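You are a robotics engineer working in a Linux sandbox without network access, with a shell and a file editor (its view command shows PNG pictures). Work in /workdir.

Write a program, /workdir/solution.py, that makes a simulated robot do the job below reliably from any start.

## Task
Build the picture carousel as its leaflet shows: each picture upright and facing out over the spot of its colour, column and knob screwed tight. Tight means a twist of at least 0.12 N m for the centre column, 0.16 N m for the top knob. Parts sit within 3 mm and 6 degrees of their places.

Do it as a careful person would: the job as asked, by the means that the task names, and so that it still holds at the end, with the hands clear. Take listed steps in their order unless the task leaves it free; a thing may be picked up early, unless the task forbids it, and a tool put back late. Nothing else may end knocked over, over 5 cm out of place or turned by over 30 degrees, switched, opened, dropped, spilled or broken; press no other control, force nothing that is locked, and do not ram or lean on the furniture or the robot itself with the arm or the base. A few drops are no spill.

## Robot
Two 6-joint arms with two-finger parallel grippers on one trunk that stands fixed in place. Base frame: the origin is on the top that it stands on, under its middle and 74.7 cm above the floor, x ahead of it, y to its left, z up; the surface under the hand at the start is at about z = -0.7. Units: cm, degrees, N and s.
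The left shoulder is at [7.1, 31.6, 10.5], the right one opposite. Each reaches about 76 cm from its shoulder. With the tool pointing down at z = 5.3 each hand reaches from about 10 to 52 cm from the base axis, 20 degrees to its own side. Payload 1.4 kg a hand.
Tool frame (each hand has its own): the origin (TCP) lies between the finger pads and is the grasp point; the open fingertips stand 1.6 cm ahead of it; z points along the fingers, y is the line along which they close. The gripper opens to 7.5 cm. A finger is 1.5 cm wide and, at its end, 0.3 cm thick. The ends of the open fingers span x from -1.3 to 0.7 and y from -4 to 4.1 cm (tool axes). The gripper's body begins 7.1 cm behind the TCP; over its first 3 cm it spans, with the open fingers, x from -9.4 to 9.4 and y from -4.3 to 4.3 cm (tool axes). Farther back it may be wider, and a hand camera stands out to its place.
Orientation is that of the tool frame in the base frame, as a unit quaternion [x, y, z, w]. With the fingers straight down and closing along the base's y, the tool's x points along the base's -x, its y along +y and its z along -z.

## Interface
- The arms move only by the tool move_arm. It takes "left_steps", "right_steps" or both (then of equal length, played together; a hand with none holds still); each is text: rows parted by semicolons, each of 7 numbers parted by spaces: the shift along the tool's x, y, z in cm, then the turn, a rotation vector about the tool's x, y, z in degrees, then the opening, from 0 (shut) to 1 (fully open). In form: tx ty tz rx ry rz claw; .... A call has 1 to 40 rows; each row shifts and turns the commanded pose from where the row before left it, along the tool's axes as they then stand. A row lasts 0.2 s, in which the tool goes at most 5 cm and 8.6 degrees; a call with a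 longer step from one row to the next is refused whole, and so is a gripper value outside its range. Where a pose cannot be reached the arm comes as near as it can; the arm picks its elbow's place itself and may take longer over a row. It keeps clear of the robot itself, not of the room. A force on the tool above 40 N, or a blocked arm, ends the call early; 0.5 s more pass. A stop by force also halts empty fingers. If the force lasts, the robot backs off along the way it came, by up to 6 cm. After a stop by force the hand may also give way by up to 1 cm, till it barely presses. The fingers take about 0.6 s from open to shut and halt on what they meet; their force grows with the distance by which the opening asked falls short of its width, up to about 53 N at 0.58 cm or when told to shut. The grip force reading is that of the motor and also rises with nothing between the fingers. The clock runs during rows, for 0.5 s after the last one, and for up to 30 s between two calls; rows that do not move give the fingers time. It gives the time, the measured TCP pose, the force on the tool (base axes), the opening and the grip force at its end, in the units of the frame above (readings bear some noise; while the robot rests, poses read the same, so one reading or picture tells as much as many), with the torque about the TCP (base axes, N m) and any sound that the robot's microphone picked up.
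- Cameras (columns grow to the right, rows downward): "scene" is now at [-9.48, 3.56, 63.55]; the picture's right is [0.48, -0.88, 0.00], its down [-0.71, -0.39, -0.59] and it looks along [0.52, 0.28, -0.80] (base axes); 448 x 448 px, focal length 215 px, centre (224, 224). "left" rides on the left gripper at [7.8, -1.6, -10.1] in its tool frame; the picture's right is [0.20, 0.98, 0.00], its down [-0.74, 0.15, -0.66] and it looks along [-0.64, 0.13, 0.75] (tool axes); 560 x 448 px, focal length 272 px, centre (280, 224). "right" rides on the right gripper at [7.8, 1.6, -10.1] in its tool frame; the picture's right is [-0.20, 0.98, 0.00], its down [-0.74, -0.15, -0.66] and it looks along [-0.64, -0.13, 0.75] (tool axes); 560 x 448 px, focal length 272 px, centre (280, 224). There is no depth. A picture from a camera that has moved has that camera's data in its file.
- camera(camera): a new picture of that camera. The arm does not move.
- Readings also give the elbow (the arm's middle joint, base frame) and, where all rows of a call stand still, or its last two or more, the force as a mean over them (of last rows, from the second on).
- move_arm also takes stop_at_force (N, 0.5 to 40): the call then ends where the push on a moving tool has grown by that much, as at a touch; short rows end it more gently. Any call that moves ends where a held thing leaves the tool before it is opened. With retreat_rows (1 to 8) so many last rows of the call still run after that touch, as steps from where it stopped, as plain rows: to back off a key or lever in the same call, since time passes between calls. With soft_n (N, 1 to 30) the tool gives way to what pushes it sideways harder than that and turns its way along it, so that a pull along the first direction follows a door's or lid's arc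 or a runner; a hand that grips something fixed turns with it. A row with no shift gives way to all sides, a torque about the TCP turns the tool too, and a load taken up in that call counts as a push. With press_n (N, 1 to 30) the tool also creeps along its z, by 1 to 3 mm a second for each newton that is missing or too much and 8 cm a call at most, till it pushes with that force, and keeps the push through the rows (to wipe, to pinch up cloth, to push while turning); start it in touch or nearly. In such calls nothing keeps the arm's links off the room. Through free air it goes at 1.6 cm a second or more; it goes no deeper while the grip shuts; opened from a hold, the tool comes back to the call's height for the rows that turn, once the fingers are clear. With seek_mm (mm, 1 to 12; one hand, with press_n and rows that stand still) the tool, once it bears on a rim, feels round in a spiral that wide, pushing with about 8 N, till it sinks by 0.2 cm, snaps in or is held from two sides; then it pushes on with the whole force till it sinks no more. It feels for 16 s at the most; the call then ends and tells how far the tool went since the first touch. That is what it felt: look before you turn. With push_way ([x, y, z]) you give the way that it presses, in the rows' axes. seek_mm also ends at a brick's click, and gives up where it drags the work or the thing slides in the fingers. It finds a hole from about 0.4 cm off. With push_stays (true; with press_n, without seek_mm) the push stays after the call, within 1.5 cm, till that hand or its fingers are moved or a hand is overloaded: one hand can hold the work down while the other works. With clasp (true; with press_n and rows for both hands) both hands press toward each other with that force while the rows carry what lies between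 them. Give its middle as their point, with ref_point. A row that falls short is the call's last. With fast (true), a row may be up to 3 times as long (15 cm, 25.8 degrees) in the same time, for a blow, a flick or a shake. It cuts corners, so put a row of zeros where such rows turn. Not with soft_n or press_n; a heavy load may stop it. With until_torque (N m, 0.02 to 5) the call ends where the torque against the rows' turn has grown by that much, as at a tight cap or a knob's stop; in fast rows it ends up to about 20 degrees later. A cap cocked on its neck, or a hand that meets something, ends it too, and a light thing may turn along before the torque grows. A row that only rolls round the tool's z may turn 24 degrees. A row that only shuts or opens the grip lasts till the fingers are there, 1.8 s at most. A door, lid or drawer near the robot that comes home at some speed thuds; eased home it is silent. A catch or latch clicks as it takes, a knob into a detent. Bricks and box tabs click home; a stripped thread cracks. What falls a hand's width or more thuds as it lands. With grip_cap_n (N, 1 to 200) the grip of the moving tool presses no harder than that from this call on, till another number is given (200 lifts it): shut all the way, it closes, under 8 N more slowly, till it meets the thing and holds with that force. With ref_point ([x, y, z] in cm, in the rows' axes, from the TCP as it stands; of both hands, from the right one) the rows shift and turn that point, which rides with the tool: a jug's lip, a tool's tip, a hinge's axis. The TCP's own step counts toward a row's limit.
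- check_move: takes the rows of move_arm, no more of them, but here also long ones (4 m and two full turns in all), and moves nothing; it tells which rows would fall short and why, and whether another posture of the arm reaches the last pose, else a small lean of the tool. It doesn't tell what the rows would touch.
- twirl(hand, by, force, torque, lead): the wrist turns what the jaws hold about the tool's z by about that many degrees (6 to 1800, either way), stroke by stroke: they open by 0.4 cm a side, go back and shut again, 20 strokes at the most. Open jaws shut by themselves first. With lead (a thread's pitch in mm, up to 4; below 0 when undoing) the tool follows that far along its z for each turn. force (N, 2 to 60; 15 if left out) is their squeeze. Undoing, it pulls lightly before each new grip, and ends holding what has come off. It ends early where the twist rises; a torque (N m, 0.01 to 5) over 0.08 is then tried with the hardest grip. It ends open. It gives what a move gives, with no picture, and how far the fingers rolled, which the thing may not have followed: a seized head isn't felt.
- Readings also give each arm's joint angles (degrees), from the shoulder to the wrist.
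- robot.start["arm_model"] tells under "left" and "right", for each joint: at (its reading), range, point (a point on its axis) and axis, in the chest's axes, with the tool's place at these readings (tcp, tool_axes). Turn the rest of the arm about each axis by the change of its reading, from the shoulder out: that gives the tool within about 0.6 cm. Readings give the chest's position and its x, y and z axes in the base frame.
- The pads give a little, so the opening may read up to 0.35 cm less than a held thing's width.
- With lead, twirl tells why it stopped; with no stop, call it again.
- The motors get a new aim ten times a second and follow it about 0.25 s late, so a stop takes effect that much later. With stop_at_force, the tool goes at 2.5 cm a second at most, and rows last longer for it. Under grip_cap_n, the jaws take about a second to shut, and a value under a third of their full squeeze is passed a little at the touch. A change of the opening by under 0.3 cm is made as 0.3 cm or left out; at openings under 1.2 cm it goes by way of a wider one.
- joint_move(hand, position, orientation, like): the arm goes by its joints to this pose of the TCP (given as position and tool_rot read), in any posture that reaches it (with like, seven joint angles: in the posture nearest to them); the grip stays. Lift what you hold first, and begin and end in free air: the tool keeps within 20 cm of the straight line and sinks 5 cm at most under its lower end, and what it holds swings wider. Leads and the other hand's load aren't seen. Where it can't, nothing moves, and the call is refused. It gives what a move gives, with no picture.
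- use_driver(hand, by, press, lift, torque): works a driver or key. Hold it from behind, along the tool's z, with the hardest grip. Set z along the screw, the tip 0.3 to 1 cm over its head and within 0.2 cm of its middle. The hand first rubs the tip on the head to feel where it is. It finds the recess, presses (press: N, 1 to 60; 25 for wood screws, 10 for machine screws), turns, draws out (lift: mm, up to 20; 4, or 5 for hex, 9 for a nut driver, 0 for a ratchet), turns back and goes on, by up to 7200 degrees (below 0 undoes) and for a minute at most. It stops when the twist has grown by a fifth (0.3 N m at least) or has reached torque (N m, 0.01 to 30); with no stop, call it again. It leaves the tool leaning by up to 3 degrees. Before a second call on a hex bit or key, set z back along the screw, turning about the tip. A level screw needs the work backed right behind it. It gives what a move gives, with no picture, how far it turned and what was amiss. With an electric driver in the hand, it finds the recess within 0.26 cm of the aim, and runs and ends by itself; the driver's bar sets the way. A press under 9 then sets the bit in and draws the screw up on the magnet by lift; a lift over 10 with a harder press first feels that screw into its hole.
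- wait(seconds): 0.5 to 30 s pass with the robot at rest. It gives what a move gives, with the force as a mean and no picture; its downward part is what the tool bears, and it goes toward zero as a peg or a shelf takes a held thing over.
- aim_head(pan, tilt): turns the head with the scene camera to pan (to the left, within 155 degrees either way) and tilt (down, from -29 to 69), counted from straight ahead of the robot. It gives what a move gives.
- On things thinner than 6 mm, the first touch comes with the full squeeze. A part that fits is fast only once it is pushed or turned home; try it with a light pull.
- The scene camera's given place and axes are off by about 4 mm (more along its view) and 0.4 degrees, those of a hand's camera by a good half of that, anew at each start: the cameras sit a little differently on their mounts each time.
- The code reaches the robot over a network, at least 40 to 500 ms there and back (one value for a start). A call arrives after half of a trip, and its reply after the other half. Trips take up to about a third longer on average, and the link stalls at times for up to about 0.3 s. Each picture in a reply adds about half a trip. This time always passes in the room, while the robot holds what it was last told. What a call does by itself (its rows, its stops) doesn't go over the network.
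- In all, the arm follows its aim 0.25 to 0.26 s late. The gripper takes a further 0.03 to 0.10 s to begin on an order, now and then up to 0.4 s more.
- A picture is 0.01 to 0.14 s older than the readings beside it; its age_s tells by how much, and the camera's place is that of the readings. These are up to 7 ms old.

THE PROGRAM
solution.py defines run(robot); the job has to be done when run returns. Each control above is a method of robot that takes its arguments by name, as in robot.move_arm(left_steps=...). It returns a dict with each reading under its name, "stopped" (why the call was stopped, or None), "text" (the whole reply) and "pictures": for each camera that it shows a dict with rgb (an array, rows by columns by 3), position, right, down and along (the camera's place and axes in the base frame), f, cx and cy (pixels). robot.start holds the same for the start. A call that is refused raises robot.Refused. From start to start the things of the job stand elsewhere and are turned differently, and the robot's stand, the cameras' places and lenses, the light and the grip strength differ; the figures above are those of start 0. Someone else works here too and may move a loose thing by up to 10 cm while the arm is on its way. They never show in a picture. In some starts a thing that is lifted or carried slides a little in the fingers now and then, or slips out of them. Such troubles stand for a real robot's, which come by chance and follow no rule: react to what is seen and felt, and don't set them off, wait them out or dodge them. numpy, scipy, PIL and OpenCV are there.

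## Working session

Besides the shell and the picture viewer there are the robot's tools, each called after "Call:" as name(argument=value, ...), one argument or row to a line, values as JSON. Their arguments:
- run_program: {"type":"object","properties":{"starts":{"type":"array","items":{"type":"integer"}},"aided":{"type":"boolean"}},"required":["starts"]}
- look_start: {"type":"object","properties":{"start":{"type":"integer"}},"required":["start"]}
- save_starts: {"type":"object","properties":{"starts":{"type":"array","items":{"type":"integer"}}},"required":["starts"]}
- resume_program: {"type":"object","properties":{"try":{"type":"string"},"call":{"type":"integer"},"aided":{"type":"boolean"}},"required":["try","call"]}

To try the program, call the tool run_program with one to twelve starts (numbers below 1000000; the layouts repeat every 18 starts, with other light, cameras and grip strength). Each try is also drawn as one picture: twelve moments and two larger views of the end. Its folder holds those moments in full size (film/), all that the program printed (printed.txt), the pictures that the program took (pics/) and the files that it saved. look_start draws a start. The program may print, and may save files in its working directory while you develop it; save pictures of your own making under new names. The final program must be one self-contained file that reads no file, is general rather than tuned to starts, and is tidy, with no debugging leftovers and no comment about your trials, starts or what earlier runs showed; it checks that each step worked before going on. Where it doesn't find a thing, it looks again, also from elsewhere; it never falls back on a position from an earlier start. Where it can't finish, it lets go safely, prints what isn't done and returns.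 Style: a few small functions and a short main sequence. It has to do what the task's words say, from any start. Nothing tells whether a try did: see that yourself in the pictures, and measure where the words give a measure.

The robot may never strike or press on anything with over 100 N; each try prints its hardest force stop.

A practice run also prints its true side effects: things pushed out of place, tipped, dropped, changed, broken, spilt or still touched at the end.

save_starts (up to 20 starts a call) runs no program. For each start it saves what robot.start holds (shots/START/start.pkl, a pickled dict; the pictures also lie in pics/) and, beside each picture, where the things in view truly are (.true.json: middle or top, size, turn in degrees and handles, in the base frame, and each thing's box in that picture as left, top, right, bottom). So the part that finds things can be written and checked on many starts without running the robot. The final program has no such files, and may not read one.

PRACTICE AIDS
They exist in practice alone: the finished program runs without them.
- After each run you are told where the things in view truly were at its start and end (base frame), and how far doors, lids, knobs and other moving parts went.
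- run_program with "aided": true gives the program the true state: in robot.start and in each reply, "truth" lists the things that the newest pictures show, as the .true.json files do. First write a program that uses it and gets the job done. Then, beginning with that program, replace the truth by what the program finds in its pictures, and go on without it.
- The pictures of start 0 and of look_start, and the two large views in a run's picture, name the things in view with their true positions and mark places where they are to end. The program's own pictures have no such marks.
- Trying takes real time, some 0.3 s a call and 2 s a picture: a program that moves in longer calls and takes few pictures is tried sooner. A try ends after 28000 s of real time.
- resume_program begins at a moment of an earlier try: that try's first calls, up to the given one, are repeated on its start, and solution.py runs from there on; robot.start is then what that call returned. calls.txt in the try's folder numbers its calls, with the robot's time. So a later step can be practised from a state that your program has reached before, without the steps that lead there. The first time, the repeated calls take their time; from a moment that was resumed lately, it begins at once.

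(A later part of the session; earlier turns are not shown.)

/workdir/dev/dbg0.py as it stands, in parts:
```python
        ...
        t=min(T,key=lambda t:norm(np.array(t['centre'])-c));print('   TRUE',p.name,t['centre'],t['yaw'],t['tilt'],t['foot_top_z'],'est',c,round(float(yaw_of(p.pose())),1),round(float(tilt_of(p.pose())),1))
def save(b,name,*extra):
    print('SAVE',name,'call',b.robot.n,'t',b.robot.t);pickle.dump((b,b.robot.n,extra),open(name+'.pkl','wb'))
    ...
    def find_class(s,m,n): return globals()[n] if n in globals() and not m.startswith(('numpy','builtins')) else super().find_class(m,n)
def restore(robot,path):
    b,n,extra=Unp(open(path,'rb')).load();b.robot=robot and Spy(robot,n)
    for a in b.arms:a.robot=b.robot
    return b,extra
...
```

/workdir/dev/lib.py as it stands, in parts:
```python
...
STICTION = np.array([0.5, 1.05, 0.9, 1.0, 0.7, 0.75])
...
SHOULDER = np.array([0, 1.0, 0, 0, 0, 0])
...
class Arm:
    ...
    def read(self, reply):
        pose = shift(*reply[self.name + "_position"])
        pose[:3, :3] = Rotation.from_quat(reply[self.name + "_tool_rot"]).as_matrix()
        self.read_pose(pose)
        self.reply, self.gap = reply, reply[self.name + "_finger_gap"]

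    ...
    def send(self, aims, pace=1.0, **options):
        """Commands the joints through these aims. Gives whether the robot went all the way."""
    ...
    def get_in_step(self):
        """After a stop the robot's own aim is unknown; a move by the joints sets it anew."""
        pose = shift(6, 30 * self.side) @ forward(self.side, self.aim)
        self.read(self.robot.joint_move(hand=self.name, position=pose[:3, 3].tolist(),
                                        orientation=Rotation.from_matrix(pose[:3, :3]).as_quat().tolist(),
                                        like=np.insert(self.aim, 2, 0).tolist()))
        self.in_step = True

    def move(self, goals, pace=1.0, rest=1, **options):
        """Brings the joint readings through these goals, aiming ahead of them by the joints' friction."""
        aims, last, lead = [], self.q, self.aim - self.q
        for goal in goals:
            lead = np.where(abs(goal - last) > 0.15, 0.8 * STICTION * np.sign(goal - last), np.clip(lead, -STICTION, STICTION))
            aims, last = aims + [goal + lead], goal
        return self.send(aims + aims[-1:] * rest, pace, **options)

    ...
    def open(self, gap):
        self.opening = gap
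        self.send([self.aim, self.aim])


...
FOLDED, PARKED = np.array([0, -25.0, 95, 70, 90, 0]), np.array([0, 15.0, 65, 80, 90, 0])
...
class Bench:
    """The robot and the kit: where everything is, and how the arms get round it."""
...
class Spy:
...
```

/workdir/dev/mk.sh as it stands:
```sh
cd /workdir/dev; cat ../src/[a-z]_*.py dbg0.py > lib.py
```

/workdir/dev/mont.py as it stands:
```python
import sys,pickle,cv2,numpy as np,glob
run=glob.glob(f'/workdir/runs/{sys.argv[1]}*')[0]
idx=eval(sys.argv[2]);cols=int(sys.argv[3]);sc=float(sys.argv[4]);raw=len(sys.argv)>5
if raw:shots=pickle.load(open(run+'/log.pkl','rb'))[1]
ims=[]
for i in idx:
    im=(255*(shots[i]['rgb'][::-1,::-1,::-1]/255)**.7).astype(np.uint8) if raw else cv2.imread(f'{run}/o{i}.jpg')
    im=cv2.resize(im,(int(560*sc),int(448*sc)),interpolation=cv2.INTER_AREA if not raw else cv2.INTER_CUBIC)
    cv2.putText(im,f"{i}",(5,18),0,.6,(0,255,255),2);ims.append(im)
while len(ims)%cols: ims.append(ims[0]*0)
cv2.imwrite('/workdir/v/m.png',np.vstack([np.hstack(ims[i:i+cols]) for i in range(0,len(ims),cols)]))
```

```bash
cd /workdir; for s in 10 1; do echo == $s; tail -n 22 runs/013_start$s/out.txt; done
```

```text
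== 10
    #14 roof 0.68 [-0.05 -0.3  -0.11 -0.19  0.01 -0.08]
    #14 picture rack 0.49 NO [-0.15 -0.15  0.04  0.13 -0.03 -0.09]
    #14 post rack 0.70 [-0.56 -0.4   0.03  0.09  0.1  -0.02]
    #15 picture rack 0.72 [ 0.4  -0.05 -0.12 -0.04 -0.34 -0.3 ]
    #15 turntable 0.53 [-0.06 -0.13  0.39  0.37 -0.03 -0.03]
    #15 foot 0.68 [ 0.02  0.04  0.16  0.1   0.21 -0.06]
    #15 roof 0.66 [-0.03  0.27 -0.19 -0.12  0.06  0.01]
    #15 post rack 0.54 [-0.35 -0.78  0.25 -0.05 -0.16  0.04]
[ 0.23  0.16  0.31 -0.52  0.13 -1.94] [  6.52 -30.04  -0.01  -0.32  -1.59   0.1 ]
SAVE cal call 38 t 87.3
Traceback (most recent call last):
  File "solution.py", line 1018, in run
    try:f(robot)
        ~^^^^^^^
  File "solution.py", line 1027, in run
    save(b,'cal')
    ~~~~^^^^^^^^^
  File "solution.py", line 1007, in save
    print('SAVE',name,'call',b.robot.n,'t',b.robot.t);pickle.dump((b,b.robot.n,extra),open(name+'.pkl','wb'))
                                                      ~~~~~~~~~~~^^^^^^^^^^^^^^^^^^^^^^^^^^^^^^^^^^^^^^^^^^^^
_pickle.PicklingError: Can't pickle <class '<run_path>.Bench'>: import of module '<run_path>' failed

== 1
    #13 roof 0.78 [-0.05  0.16 -0.35 -0.43 -0.05  0.13]
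    #13 post rack 0.66 [-0.21 -0.17 -0.07  0.27  0.09 -0.11]
    #14 foot 0.75 [-0.05  0.04  0.15  0.14 -0.1   0.11]
    #14 turntable 0.66 [-0.06 -0.08  0.05  0.07  0.04  0.12]
    #14 roof 0.68 [-0.02  0.12 -0.16 -0.13  0.05 -0.05]
    #14 post rack 0.62 [-0.15 -0.49  0.15  0.04 -0.05  0.06]
    #15 picture rack 0.76 [ 0.03  0.07 -0.06  0.03  0.15  0.01]
    #15 tray 0.60 [ 0.05 -0.03 -0.   -0.12 -0.08 -0.04]
[ 0.09  0.44  0.64 -0.07  0.01 -2.31] [  6.24 -30.02   0.8   -0.35  -0.41   0.04]
SAVE cal call 38 t 76.2
Traceback (most recent call last):
  File "solution.py", line 1018, in run
    try:f(robot)
        ~^^^^^^^
  File "solution.py", line 1027, in run
    save(b,'cal')
    ~~~~^^^^^^^^^
  File "solution.py", line 1007, in save
    print('SAVE',name,'call',b.robot.n,'t',b.robot.t);pickle.dump((b,b.robot.n,extra),open(name+'.pkl','wb'))
                                                      ~~~~~~~~~~~^^^^^^^^^^^^^^^^^^^^^^^^^^^^^^^^^^^^^^^^^^^^
_pickle.PicklingError: Can't pickle <class '<run_path>.Bench'>: import of module '<run_path>' failed
```

```bash
cd /workdir; python3 - <<'E'
s=open('dev/dbg0.py').read()
a=s.index('def save(');b=s.index('def restore')
s=s[:a]+'''class Pk(pickle.Pickler):
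    def persistent_id(s,o):
        if isinstance(o,type) and globals().get(o.__name__) is o and o.__module__==Pk.__module__:return o.__name__
        if isinstance(o,Shape):return [k for k,v in globals().items() if v is o][0]
class Unp(pickle.Unpickler):
    def persistent_load(s,n): return globals()[n]
def save(b,name,*extra):
    print('SAVE',name,'call',b.robot.n,'t',b.robot.t)
    with open(name+'.pkl','wb') as f:Pk(f).dump((b,b.robot.n,extra))
'''+s[b:]
open('dev/dbg0.py','w').write(s)
E
sh dev/mk.sh; mkdir -p /tmp/f; cd /tmp/f; (cat /workdir/dev/{lib,e7,fake}.py; echo "run(Fake(10));b,e=restore(None,'cal.pkl');print(b.foot.pose())") > f.py; time python3 f.py; grep -v '#' out.txt | tail -n 40; cd /workdir; cat dev/lib.py dev/e7.py > solution.py
```

```text
[0. 0. 0. 0. 0. 0.] [ 6.  30.   0.   0.  -0.9  0. ]
[0. 0. 0. 0. 0. 0.] [  6.  -30.    0.    0.   -0.9   0. ]
SAVE cal call 38 t 62.4000000000003
PLAN glide t=62.4000000000003 call=38 (np.float64(0.09), 'right', 'pitch', 15, array([21., 31., 87., 48., 96., 24.]), np.int64(2))
   miss [0.   0.01] lag [0. 0.]
   grip 0.0 pad on part [-0.01 -0.    0.92]
   miss [0.   0.01] lag [0. 0.]
   mouth [-0.01 -0.    0.6  -0.    0.01 -0.  ] F [-0.1, -0.6, 0.3] lag [ 0. -0. -0.  0. -0.  0.]
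   press [-0.81 -0.05 -0.92 -0.1   2.06 -0.01] F [-0.1, -0.6, 0.3] lag [ 0. -0. -0.  0. -0.  0.]
   shake [-1.64 -0.09 -1.71 -0.21  4.1  -0.03] F [-0.1, -0.6, 0.3] lag [ 0. -0. -0.  0. -0.  0.]
PLAN glide t=89.70000000000056 call=60 (np.float64(0.17), 'right', 'pitch', 15, array([17., 29., 91., 48., 98., 35.]), np.int64(4))
   miss [0.   0.01] lag [0. 0.]
   grip 0.0 pad on part [-0.01 -0.    0.92]
   miss [0.   0.01] lag [0. 0.]
   mouth [-0.    0.    0.6   0.    0.01 -0.  ] F [-0.1, -0.6, 0.3] lag [ 0. -0. -0.  0. -0. -0.]
   press [-0.78  0.2  -0.84  0.52  1.92 -0.02] F [-0.1, -0.6, 0.3] lag [ 0. -0. -0.  0. -0. -0.]
   shake [-1.56  0.41 -1.54  1.02  3.81 -0.03] F [-0.1, -0.6, 0.3] lag [ 0. -0. -0.  0. -0. -0.]
PLAN glide t=116.40000000000082 call=82 (np.float64(0.13), 'right', 'pitch', 15, array([12., 26., 94., 46., 97., 30.]), np.int64(3))
   miss [0.   0.01] lag [0. 0.]
   grip 0.0 pad on part [-0.01 -0.    0.92]
   miss [0. 0.] lag [0. 0.]
   mouth [-0.    0.    0.6   0.    0.01 -0.  ] F [-0.1, -0.6, 0.3] lag [ 0.  0. -0.  0. -0.  0.]
   press [-0.77  0.15 -0.72  0.36  1.81 -0.01] F [-0.1, -0.6, 0.3] lag [ 0. -0. -0.  0. -0.  0.]
   shake [-1.54  0.3  -1.3   0.72  3.6  -0.03] F [-0.1, -0.6, 0.3] lag [ 0. -0. -0.  0. -0.  0.]
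SAVE glides call 104 t 143.10000000000036
PLAN turntable t=143.10000000000036 call=104 (np.float64(0.01), 'left', 'pitch', 10, array([ 26.,   1., 124.,  45.,  88.,  -6.]), np.int64(21))
   miss [0. 0.] lag [0. 0.]
   grip 0.0 pad on part [-0.    0.    2.49]
[[ 0.91 -0.41  0.   20.01]
 [ 0.41  0.91  0.   -3.43]
 [-0.   -0.    1.    0.  ]
 [ 0.    0.    0.    1.  ]]
real	0m9.050s
user	0m10.652s
sys	0m0.391s
```

Call:
run_program(
  starts=[10,1],
  aided=true,
)

```text
start 10: the program ran to its end; ended at 91 s after 40 calls; force stops 0; side effects: none; picture: runs/014_start10/film.png
truly, at the start (base frame, cm): carousel foot middle [19.8, -3.1, 0.8], turned -66.0 degrees; nylon glide middle [45.4, -14.7, 0.3], turned 86.0 degrees; nylon glide middle [45.1, -18.3, 0.3], turned 86.0 degrees; nylon glide middle [44.9, -21.9, 0.3], turned 86.0 degrees; turntable middle [29.0, 19.2, 1.6], turned 13.0 degrees; grooved post middle [44.7, 22.1, 5.1], turned -60.0 degrees; grooved post middle [44.6, 17.3, 5.1], turned -60.0 degrees; grooved post middle [44.6, 12.5, 5.1], turned -60.0 degrees; grooved post middle [49.5, 22.0, 5.1], turned -60.0 degrees; grooved post middle [49.4, 17.2, 5.1], turned -60.0 degrees; grooved post middle [49.4, 12.4, 5.1], turned -60.0 degrees; small red picture middle [31.2, -27.0, 4.0], turned -90.0 degrees; small yellow picture middle [25.1, -18.2, 4.0], turned -90.0 degrees; small green picture middle [37.5, -18.3, 4.0], turned -90.0 degrees; small blue picture middle [25.0, -27.0, 4.0], turned -90.0 degrees; small orange picture middle [37.4, -27.1, 4.0], turned -90.0 degrees
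truly, at the end (base frame, cm): carousel foot middle [19.8, -3.1, 0.8], turned -66.0 degrees; turntable middle [29.0, 19.2, 1.6], turned 13.0 degrees; grooved post middle [44.7, 22.1, 5.1], turned -60.0 degrees; grooved post middle [44.6, 17.3, 5.1], turned -60.0 degrees; grooved post middle [44.6, 12.5, 5.1], turned -60.0 degrees; grooved post middle [49.5, 22.0, 5.1], turned -60.0 degrees; grooved post middle [49.4, 17.2, 5.1], turned -60.0 degrees; grooved post middle [49.4, 12.4, 5.1], turned -60.0 degrees; small red picture middle [31.2, -27.0, 4.0], turned -90.0 degrees; small yellow picture middle [25.1, -18.2, 4.0], turned -90.0 degrees; small green picture middle [37.5, -18.3, 4.0], turned -90.0 degrees; small blue picture middle [25.0, -27.0, 4.0], turned -90.0 degrees; small orange picture middle [37.4, -27.1, 4.0], turned -90.0 degrees; small purple picture middle [31.3, -18.2, 4.0], turned -90.0 degrees; carousel roof middle [31.8, 40.7, 0.2], turned 107.0 degrees; brass collar middle [44.6, -25.7, 0.2], turned 86.0 degrees

start 1: the program ran to its end; ended at 141 s after 81 calls; force stops 0; side effects: none; picture: runs/014_start1/film.png
truly, at the start (base frame, cm): carousel foot middle [35.1, 10.1, 1.1], turned -65.0 degrees; nylon glide middle [44.6, -7.9, 0.6], turned 85.0 degrees; nylon glide middle [44.3, -11.5, 0.6], turned 85.0 degrees; turntable middle [30.6, 32.6, 1.9], turned -10.0 degrees; grooved post middle [47.9, 31.2, 5.4], turned -66.0 degrees; grooved post middle [47.3, 26.5, 5.4], turned -66.0 degrees; grooved post middle [46.8, 21.7, 5.4], turned -66.0 degrees; grooved post middle [52.6, 30.7, 5.4], turned -66.0 degrees; grooved post middle [52.1, 25.9, 5.4], turned -66.0 degrees; grooved post middle [51.6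, 21.2, 5.4], turned -66.0 degrees; small red picture middle [29.3, -16.2, 4.4], turned -96.0 degrees; small yellow picture middle [24.2, -6.7, 4.4], turned -96.0 degrees; small green picture middle [36.5, -8.1, 4.4], turned -96.0 degrees; small blue picture middle [23.2, -15.5, 4.4], turned -96.0 degrees; small orange picture middle [35.5, -16.9, 4.4], turned -96.0 degrees; small purple picture middle [30.3, -7.4, 4.4], turned -96.0 degrees
truly, at the end (base frame, cm): carousel foot middle [35.1, 10.1, 1.1], turned -65.0 degrees; nylon glide middle [38.9, 11.8, 1.4], turned 102.0 degrees; nylon glide middle [44.6, -5.9, 0.6], turned 84.0 degrees; nylon glide middle [44.2, -9.6, 0.6], turned 84.0 degrees; turntable middle [30.6, 32.6, 1.9], turned -10.0 degrees; grooved post middle [47.9, 31.2, 5.4], turned -66.0 degrees; grooved post middle [47.3, 26.5, 5.4], turned -66.0 degrees; grooved post middle [46.8, 21.7, 5.4], turned -66.0 degrees; grooved post middle [52.6, 30.7, 5.4], turned -66.0 degrees; grooved post middle [52.1, 25.9, 5.4], turned -66.0 degrees; grooved post middle [51.6, 21.2, 5.4], turned -66.0 degrees; small red picture middle [29.3, -16.2, 4.4], turned -96.0 degrees; small yellow picture middle [24.2, -6.7, 4.4], turned -96.0 degrees; small green picture middle [36.5, -8.1, 4.4], turned -96.0 degrees; small blue picture middle [23.2, -15.5, 4.4], turned -96.0 degrees; small orange picture middle [35.5, -16.9, 4.4], turned -96.0 degrees
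```

```bash
cd /workdir; for s in 10 1; do echo == $s; sed -n '/SAVE cal/,$p' runs/014_start$s/out.txt; done
```

```text
== 10
SAVE cal call 38 t 86.5
PLAN glide t=86.5 call=38 (np.float64(0.11), 'right', 'pitch', 20, array([21., 27., 95., 39., 87., -3.]), np.int64(0))
    #16 tray 0.87 [ 0.32  0.09  0.16  0.1  -0.31  0.01]
    #16 glide 0.00 NO 
        ~^^^^^^^
  File "solution.py", line 1036, in run
    take(b,arm,g,grasp);arm.move(straight(arm,2*UP),.4)
    ~~~~^^^^^^^^^^^^^^^
  File "solution.py", line 898, in take
    q = line_up(bench, arm, sight, over, 0.12)
  File "solution.py", line 865, in line_up
    target, point = sight()
                    ~~~~~^^
  File "solution.py", line 891, in sight
    raise Trouble(f"the {part.name} is not where it was")
<run_path>.Trouble: the glide is not where it was

== 1
SAVE cal call 38 t 75.7
PLAN glide t=75.7 call=38 (np.float64(0.12), 'left', 'pitch', 20, array([41., 51., 55., 55., 89.,  4.]), np.int64(23))
    #16 tray 0.52 [ 0.24  0.17 -0.21 -0.    0.1   0.05]
    #16 glide 0.66 [-0.04  0.07 -0.   -0.01 -0.01 -0.07]
   miss [1.33 0.3 ] lag [0.4 0.8]
    #17 tray 0.47 [ 0.08  0.04 -0.01 -0.11 -0.02  0.25]
    #17 glide 0.62 [ 0.04 -0.03 -0.03 -0.01 -0.01  0.05]
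   miss [0.35 0.08] lag [0.42 0.41]
    #18 tray 0.51 [ 0.01 -0.02  0.01 -0.13 -0.04  0.12]
    #18 glide 0.64 [-0.05  0.01  0.04 -0.   -0.01 -0.29]
    #19 tray 0.47 [ 0.03  0.02 -0.01 -0.06 -0.01 -0.17]
    #19 glide 0.66 [ 0.06 -0.02 -0.02 -0.    0.   -0.27]
   miss [0.15 0.09] lag [0.35 0.41]
    #20 tray 0.50 [-0.02 -0.01 -0.02 -0.12 -0.05  0.11]
    #20 glide 0.74 [ 0.13 -0.04 -0.07 -0.01  0.01 -0.39]
   miss [0.01 0.1 ] lag [0.34 0.41]
   grip 1.25 pad on part [ 0.07 -0.02  1.49]
    #21 glide 0.47 [ 0.16 -0.01 -0.   -0.17 -0.97 -0.33]
    #21 foot 0.73 [ 0.23  0.21  0.15 -0.08 -0.21  0.27]
    #22 glide 0.84 [ 0.07 -0.02 -0.03  0.42  0.68 -0.06]
    #22 foot 0.73 [-0.01 -0.09  0.16 -0.17 -0.28 -0.16]
   miss [0.12 0.14] lag [0.34 0.41]
    #23 glide 0.83 [ 0.07 -0.02 -0.05  0.16  0.23 -0.05]
    #23 foot 0.74 [ 0.05 -0.07  0.12 -0.17 -0.21 -0.08]
   miss [0.11 0.24] lag [0.41 0.96]
    #24 glide 0.85 [ 0.06 -0.02 -0.04  0.1   0.14 -0.04]
    #24 foot 0.72 [ 0.04 -0.05  0.13 -0.14 -0.2   0.07]
   miss [0.06 0.02] lag [0.33 0.95]
    #25 glide 0.86 [ 0.06 -0.02 -0.04  0.05  0.08 -0.02]
    #25 foot 0.72 [ 0.01 -0.05  0.1  -0.12 -0.15 -0.05]
   miss [0.01 0.16] lag [0.25 0.95]
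    #26 glide 0.86 [ 0.05 -0.02 -0.04  0.03  0.08 -0.01]
    #26 foot 0.71 [ 0.02 -0.06  0.09 -0.13 -0.17 -0.  ]
   miss [0.02 0.27] lag [0.25 0.27]
    #27 glide 0.93 [ 0.06 -0.02 -0.04 -0.01  0.1   0.02]
    #27 foot 0.74 [ 0.02 -0.03  0.08 -0.11 -0.14 -0.  ]
   miss [0.02 0.15] lag [0.25 0.61]
    #28 glide 0.88 [ 0.05 -0.02 -0.04  0.02  0.03 -0.02]
    #28 foot 0.73 [ 0.08 -0.05  0.07 -0.08 -0.14  0.08]
   miss [0.03 0.07] lag [0.25 0.71]
   TRUE glide [38.9, 11.8, 2.5] 101.0 5 [1.9, 3.1] est [38.9  12.22  2.36] 10.0 1.1
   TRUE foot [35.1, 10.1, 1.1] -65.0 0 [-0.3, 2.6] est [35.03 10.44  1.54] 25.3 0.1
   mouth [ 0.06 -0.02  0.77  0.58  0.96 -0.27] F [-0.4, 0.3, 0.9] lag [0.37 1.13 0.47 0.64 0.58 0.62]
   press [ 0.12 -0.07 -0.27  0.74  1.05 -0.27] F [-0.5, 0.7, 7.0] lag [0.34 1.45 1.78 0.16 0.45 0.6 ]
   shake [ 0.07 -0.12 -0.3   0.82  0.7  -0.2 ] F [-0.9, 0.2, 7.5] lag [-0.06  1.83  1.5   2.25 -0.4  -0.15]
    #29 foot 0.65 [ 0.01 -0.04  0.08 -0.12 -0.09 -0.04]
    #29 glide 0.83 [-0.18  0.07 -0.07 -0.45 -0.83  0.01]
   TRUE glide [38.9, 11.8, 1.4] 102.0 0 [0.9, 2.0] est [38.71 12.24  1.45] 10.2 1.0
   TRUE foot [35.1, 10.1, 1.1] -65.0 0 [-0.3, 2.6] est [35.01 10.43  1.54] 25.2 0.1
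PLAN glide t=131.2 call=78 (np.float64(0.09), 'right', 'pitch', 15, array([30., 35., 80., 49., 95., 22.]), np.int64(1))
    #30 tray 0.25 NO [-0.32 -0.26 -0.09 -0.13  0.2  -0.38]
    #30 glide 0.11 NO [-0.21  0.16 -0.03 -0.02  0.06  0.39]
        ~^^^^^^^
  File "solution.py", line 1036, in run
    take(b,arm,g,grasp);arm.move(straight(arm,2*UP),.4)
    ~~~~^^^^^^^^^^^^^^^
  File "solution.py", line 898, in take
    q = line_up(bench, arm, sight, over, 0.12)
  File "solution.py", line 865, in line_up
    target, point = sight()
                    ~~~~~^^
  File "solution.py", line 891, in sight
    raise Trouble(f"the {part.name} is not where it was")
<run_path>.Trouble: the glide is not where it was
```

```bash
cd /workdir; python3 dev/mont.py 014_start1/ "[16,20,21,28,29,30]" 3 0.95; cp v/m.png v/m1.png; python3 dev/mont.py 014_start10 "[16]" 1 1.2
```

```text
[ WARN:0@0.005] global loadsave.cpp:275 findDecoder imread_('/workdir/runs/014_start1/o23.jpg/o16.jpg'): can't open/read file: check file path/integrity
Traceback (most recent call last):
  File "/workdir/dev/mont.py", line 8, in <module>
    im=cv2.resize(im,(int(560*sc),int(448*sc)),interpolation=cv2.INTER_AREA if not raw else cv2.INTER_CUBIC)
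cv2.error: OpenCV(4.12.0) /io/opencv/modules/imgproc/src/resize.cpp:4208: error: (-215:Assertion failed) !ssize.empty() in function 'resize'
```

View /workdir/v/m1.png

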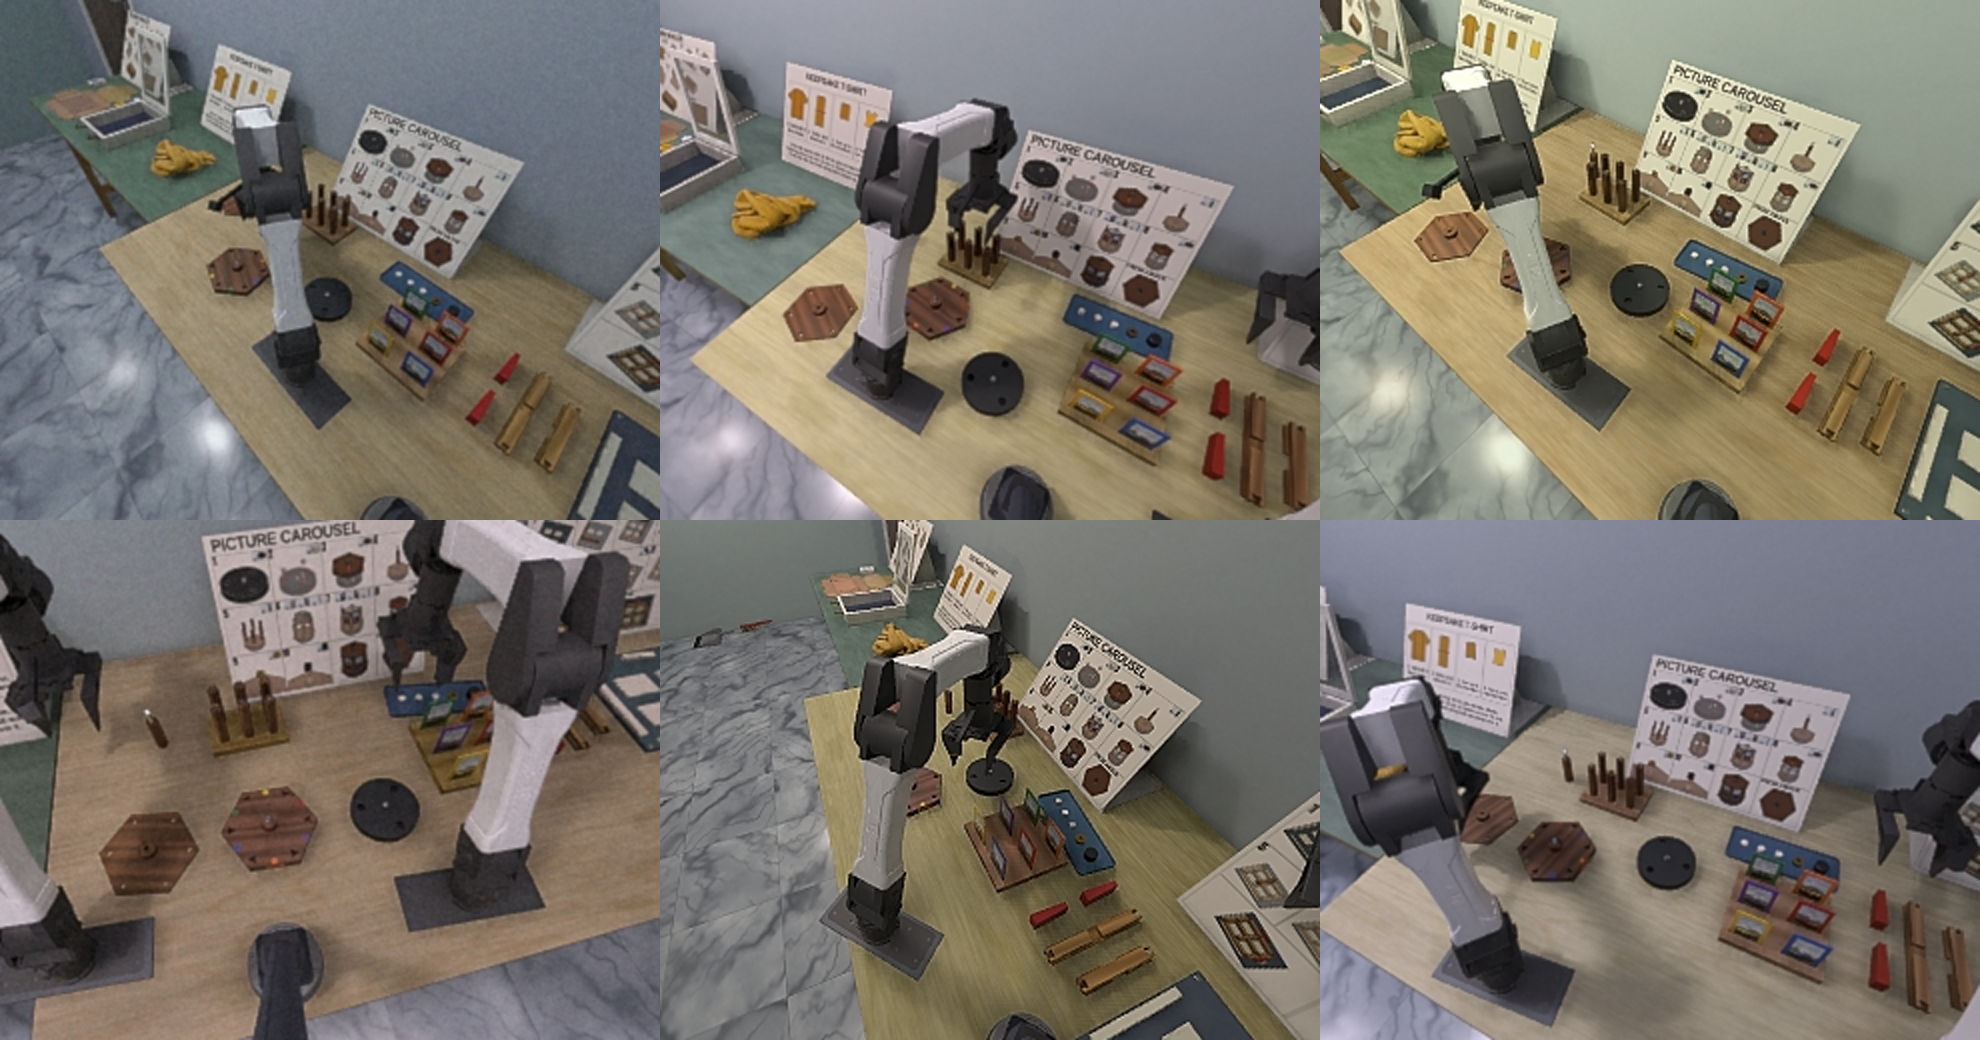

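View /workdir/v/m.png

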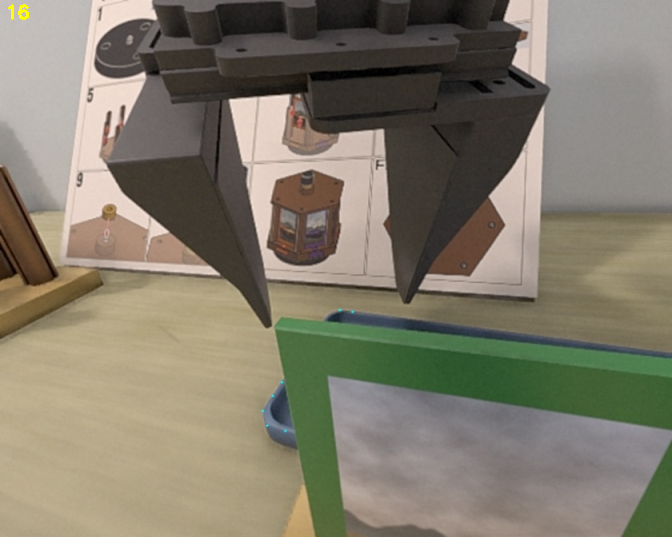

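```bash
cd /workdir; sed -i "s#run=glob.glob(f'/workdir/runs/{sys.argv\[1\]}\*')\[0\]#run=sorted(glob.glob(f'/workdir/runs/{sys.argv[1]}*'))[0]#" dev/mont.py; python3 dev/mont.py 014_start1 "[16,20,21,28,29,30]" 3 0.95
```

```text
(no output)
```

View /workdir/v/m.png

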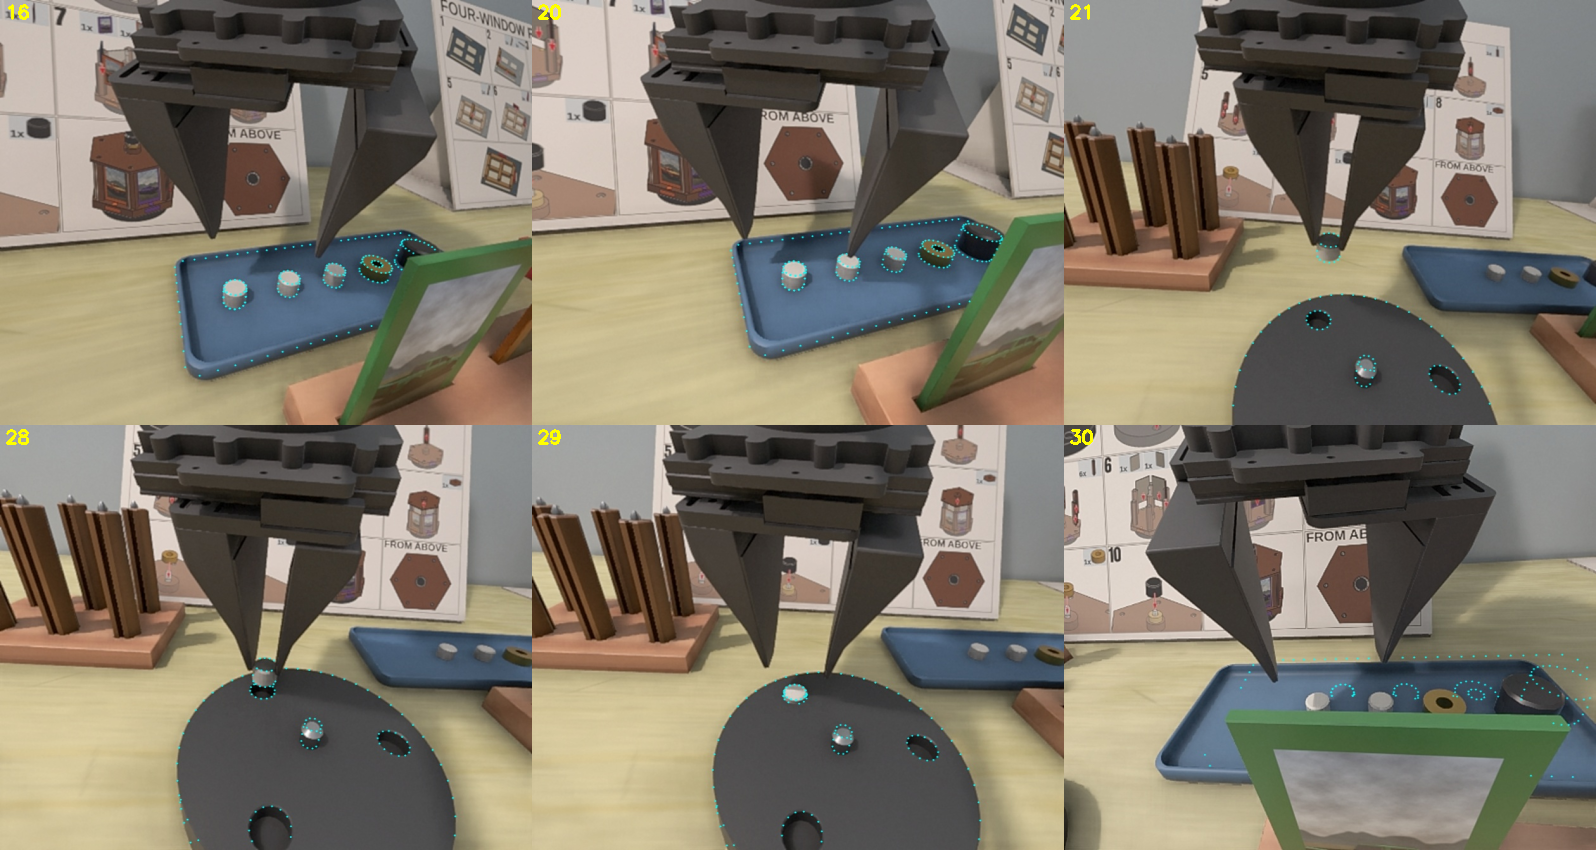

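```bash
cd /workdir; cat > dev/e8.py <<'E'
@guarded
def run(robot):
    b=Bench(Spy(robot));arm=b.arms[1];rng=np.random.default_rng(0);L=[]
    arm.move([arm.q-15*SHOULDER,np.r_[arm.q[0],FOLDED[1:]]],1.6);arm.get_in_step()
    for q0 in ([-70,38,58,60,92,10],[-70,-8,118,50,85,-20]):
        q0=np.array(q0,float);arm.move([q0-10*SHOULDER,q0],1)
        for D,n in ((2,1),(2,2),(3,1),(3,2),(3,4),(5,1),(5,3)):
            for sg in (1,-1):
                R=[]
                for k in range(7):
                    aim=q0+rng.uniform(-.5,.5,6)+sg*.7*STICTION
                    s=aim-sg*(D+STICTION)*np.array([.6,.6,0,1,1,1])
                    arm.send([s,s,*np.linspace(s,aim,n+1)[1:],aim],3)
                    R.append(aim-arm.q)
                R=np.array(R)[1:];print(q0[1],D,n,sg,'mean',R.mean(0),'sd',R.std(0))
E
cat dev/lib.py dev/e8.py > solution.py
```

```text
(no output)
```

Call:
run_program(
  starts=[1],
  aided=true,
)

```text
start 1: the program ran to its end; ended at 361 s after 200 calls; force stops 0; side effects: none; picture: runs/015_start1/film.png
truly, at the start (base frame, cm): carousel foot middle [35.1, 10.1, 1.1], turned -65.0 degrees; nylon glide middle [44.6, -7.9, 0.6], turned 85.0 degrees; nylon glide middle [44.3, -11.5, 0.6], turned 85.0 degrees; turntable middle [30.6, 32.6, 1.9], turned -10.0 degrees; grooved post middle [47.9, 31.2, 5.4], turned -66.0 degrees; grooved post middle [47.3, 26.5, 5.4], turned -66.0 degrees; grooved post middle [46.8, 21.7, 5.4], turned -66.0 degrees; grooved post middle [52.6, 30.7, 5.4], turned -66.0 degrees; grooved post middle [52.1, 25.9, 5.4], turned -66.0 degrees; grooved post middle [51.6, 21.2, 5.4], turned -66.0 degrees; small red picture middle [29.3, -16.2, 4.4], turned -96.0 degrees; small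 yellow picture middle [24.2, -6.7, 4.4], turned -96.0 degrees; small green picture middle [36.5, -8.1, 4.4], turned -96.0 degrees; small blue picture middle [23.2, -15.5, 4.4], turned -96.0 degrees; small orange picture middle [35.5, -16.9, 4.4], turned -96.0 degrees; small purple picture middle [30.3, -7.4, 4.4], turned -96.0 degrees
truly, at the end (base frame, cm): carousel foot middle [35.1, 10.1, 1.1], turned -65.0 degrees; turntable middle [30.6, 32.6, 1.9], turned -10.0 degrees; grooved post middle [47.9, 31.2, 5.4], turned -66.0 degrees; grooved post middle [47.3, 26.5, 5.4], turned -66.0 degrees; grooved post middle [46.8, 21.7, 5.4], turned -66.0 degrees; grooved post middle [52.6, 30.7, 5.4], turned -66.0 degrees; grooved post middle [52.1, 25.9, 5.4], turned -66.0 degrees; grooved post middle [51.6, 21.2, 5.4], turned -66.0 degrees; small red picture middle [29.3, -16.2, 4.4], turned -96.0 degrees; small yellow picture middle [24.2, -6.7, 4.4], turned -96.0 degrees; small green picture middle [36.5, -8.1, 4.4], turned -96.0 degrees; small blue picture middle [23.2, -15.5, 4.4], turned -96.0 degrees; small orange picture middle [35.5, -16.9, 4.4], turned -96.0 degrees; small purple picture middle [30.3, -7.4, 4.4], turned -96.0 degrees; carousel roof middle [33.7, 52.8, 0.6], turned -18.0 degrees; brass collar middle [43.9, -15.3, 0.5], turned 85.0 degrees
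```

```bash
cd /workdir; cat runs/$(ls runs | tail -1)/out.txt
```

```text
38.0 2 1 1 mean [ 0.47  0.27 -0.21  1.08  0.88  0.82] sd [0.06 0.22 0.4  0.32 0.09 0.16]
38.0 2 1 -1 mean [-0.25 -1.06 -0.21 -1.17 -0.9  -0.7 ] sd [0.14 0.33 0.57 0.49 0.17 0.14]
38.0 2 2 1 mean [ 0.3   0.53 -0.09  1.22  0.83  0.75] sd [0.12 0.24 0.37 0.32 0.11 0.11]
38.0 2 2 -1 mean [-0.48 -1.06 -0.07 -1.09 -1.   -0.87] sd [0.16 0.29 0.19 0.3  0.15 0.09]
38.0 3 1 1 mean [0.15 0.66 0.43 1.04 0.88 0.76] sd [0.13 0.26 0.26 0.24 0.06 0.09]
38.0 3 1 -1 mean [ 0.11 -1.2  -0.3  -1.22 -0.77 -0.56] sd [0.1  0.14 0.18 0.12 0.13 0.1 ]
38.0 3 2 1 mean [0.22 0.25 0.3  0.82 0.99 0.76] sd [0.05 0.16 0.35 0.41 0.19 0.1 ]
38.0 3 2 -1 mean [-0.37 -1.68  0.5  -1.25 -0.92 -0.86] sd [0.1  0.24 0.48 0.36 0.16 0.05]
38.0 3 4 1 mean [0.4  0.66 0.18 0.52 0.93 0.87] sd [0.15 0.33 0.18 0.25 0.11 0.12]
38.0 3 4 -1 mean [-0.29 -1.43  0.26 -1.22 -0.96 -0.7 ] sd [0.13 0.26 0.23 0.44 0.1  0.16]
38.0 5 1 1 mean [0.23 1.04 0.72 0.38 1.04 1.18] sd [0.18 0.41 0.45 0.48 0.1  0.24]
38.0 5 1 -1 mean [-0.07 -1.79  0.05 -1.73 -1.16 -0.87] sd [0.05 0.29 0.59 0.45 0.08 0.09]
38.0 5 3 1 mean [0.25 1.1  0.18 0.82 0.96 0.79] sd [0.06 0.25 0.37 0.29 0.05 0.14]
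38.0 5 3 -1 mean [-0.27 -2.22  0.62 -1.52 -1.   -0.81] sd [0.11 0.31 0.2  0.29 0.07 0.13]
-8.0 2 1 1 mean [0.33 0.72 0.6  0.87 0.78 0.74] sd [0.3  0.13 0.22 0.22 0.18 0.22]
-8.0 2 1 -1 mean [-0.8  -1.17 -0.43 -1.05 -1.04 -1.22] sd [0.17 0.24 0.24 0.08 0.22 0.3 ]
-8.0 2 2 1 mean [0.39 0.45 0.7  1.03 0.81 0.73] sd [0.14 0.24 0.17 0.2  0.1  0.1 ]
-8.0 2 2 -1 mean [-0.45 -1.05 -0.26 -0.88 -0.99 -0.81] sd [0.16 0.24 0.23 0.17 0.14 0.17]
-8.0 3 1 1 mean [0.25 0.81 0.33 0.81 0.77 0.62] sd [0.24 0.25 0.25 0.24 0.15 0.17]
-8.0 3 1 -1 mean [-0.41 -1.22 -0.27 -1.14 -1.06 -0.75] sd [0.28 0.46 0.25 0.21 0.2  0.27]
-8.0 3 2 1 mean [0.3  0.51 0.4  0.98 0.75 0.7 ] sd [0.15 0.23 0.22 0.12 0.17 0.13]
-8.0 3 2 -1 mean [-0.51 -1.33 -0.4  -1.03 -1.03 -1.  ] sd [0.24 0.19 0.23 0.14 0.17 0.26]
-8.0 3 4 1 mean [ 0.29  0.52 -0.01  1.07  0.89  0.54] sd [0.2  0.17 0.36 0.11 0.19 0.15]
-8.0 3 4 -1 mean [-0.52 -1.24 -0.53 -0.86 -0.93 -1.01] sd [0.16 0.16 0.16 0.16 0.13 0.19]
-8.0 5 1 1 mean [-0.01  0.64 -0.13  1.4   0.86  0.56] sd [0.19 0.35 0.3  0.23 0.12 0.22]
-8.0 5 1 -1 mean [-0.09 -1.42  0.07 -0.7  -1.   -0.83] sd [0.24 0.28 0.27 0.36 0.19 0.32]
-8.0 5 3 1 mean [0.12 0.59 0.58 0.98 0.88 0.51] sd [0.2  0.2  0.23 0.27 0.16 0.19]
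-8.0 5 3 -1 mean [-0.44 -1.07 -0.26 -1.2  -0.9  -0.91] sd [0.17 0.22 0.32 0.2  0.1  0.17]
```

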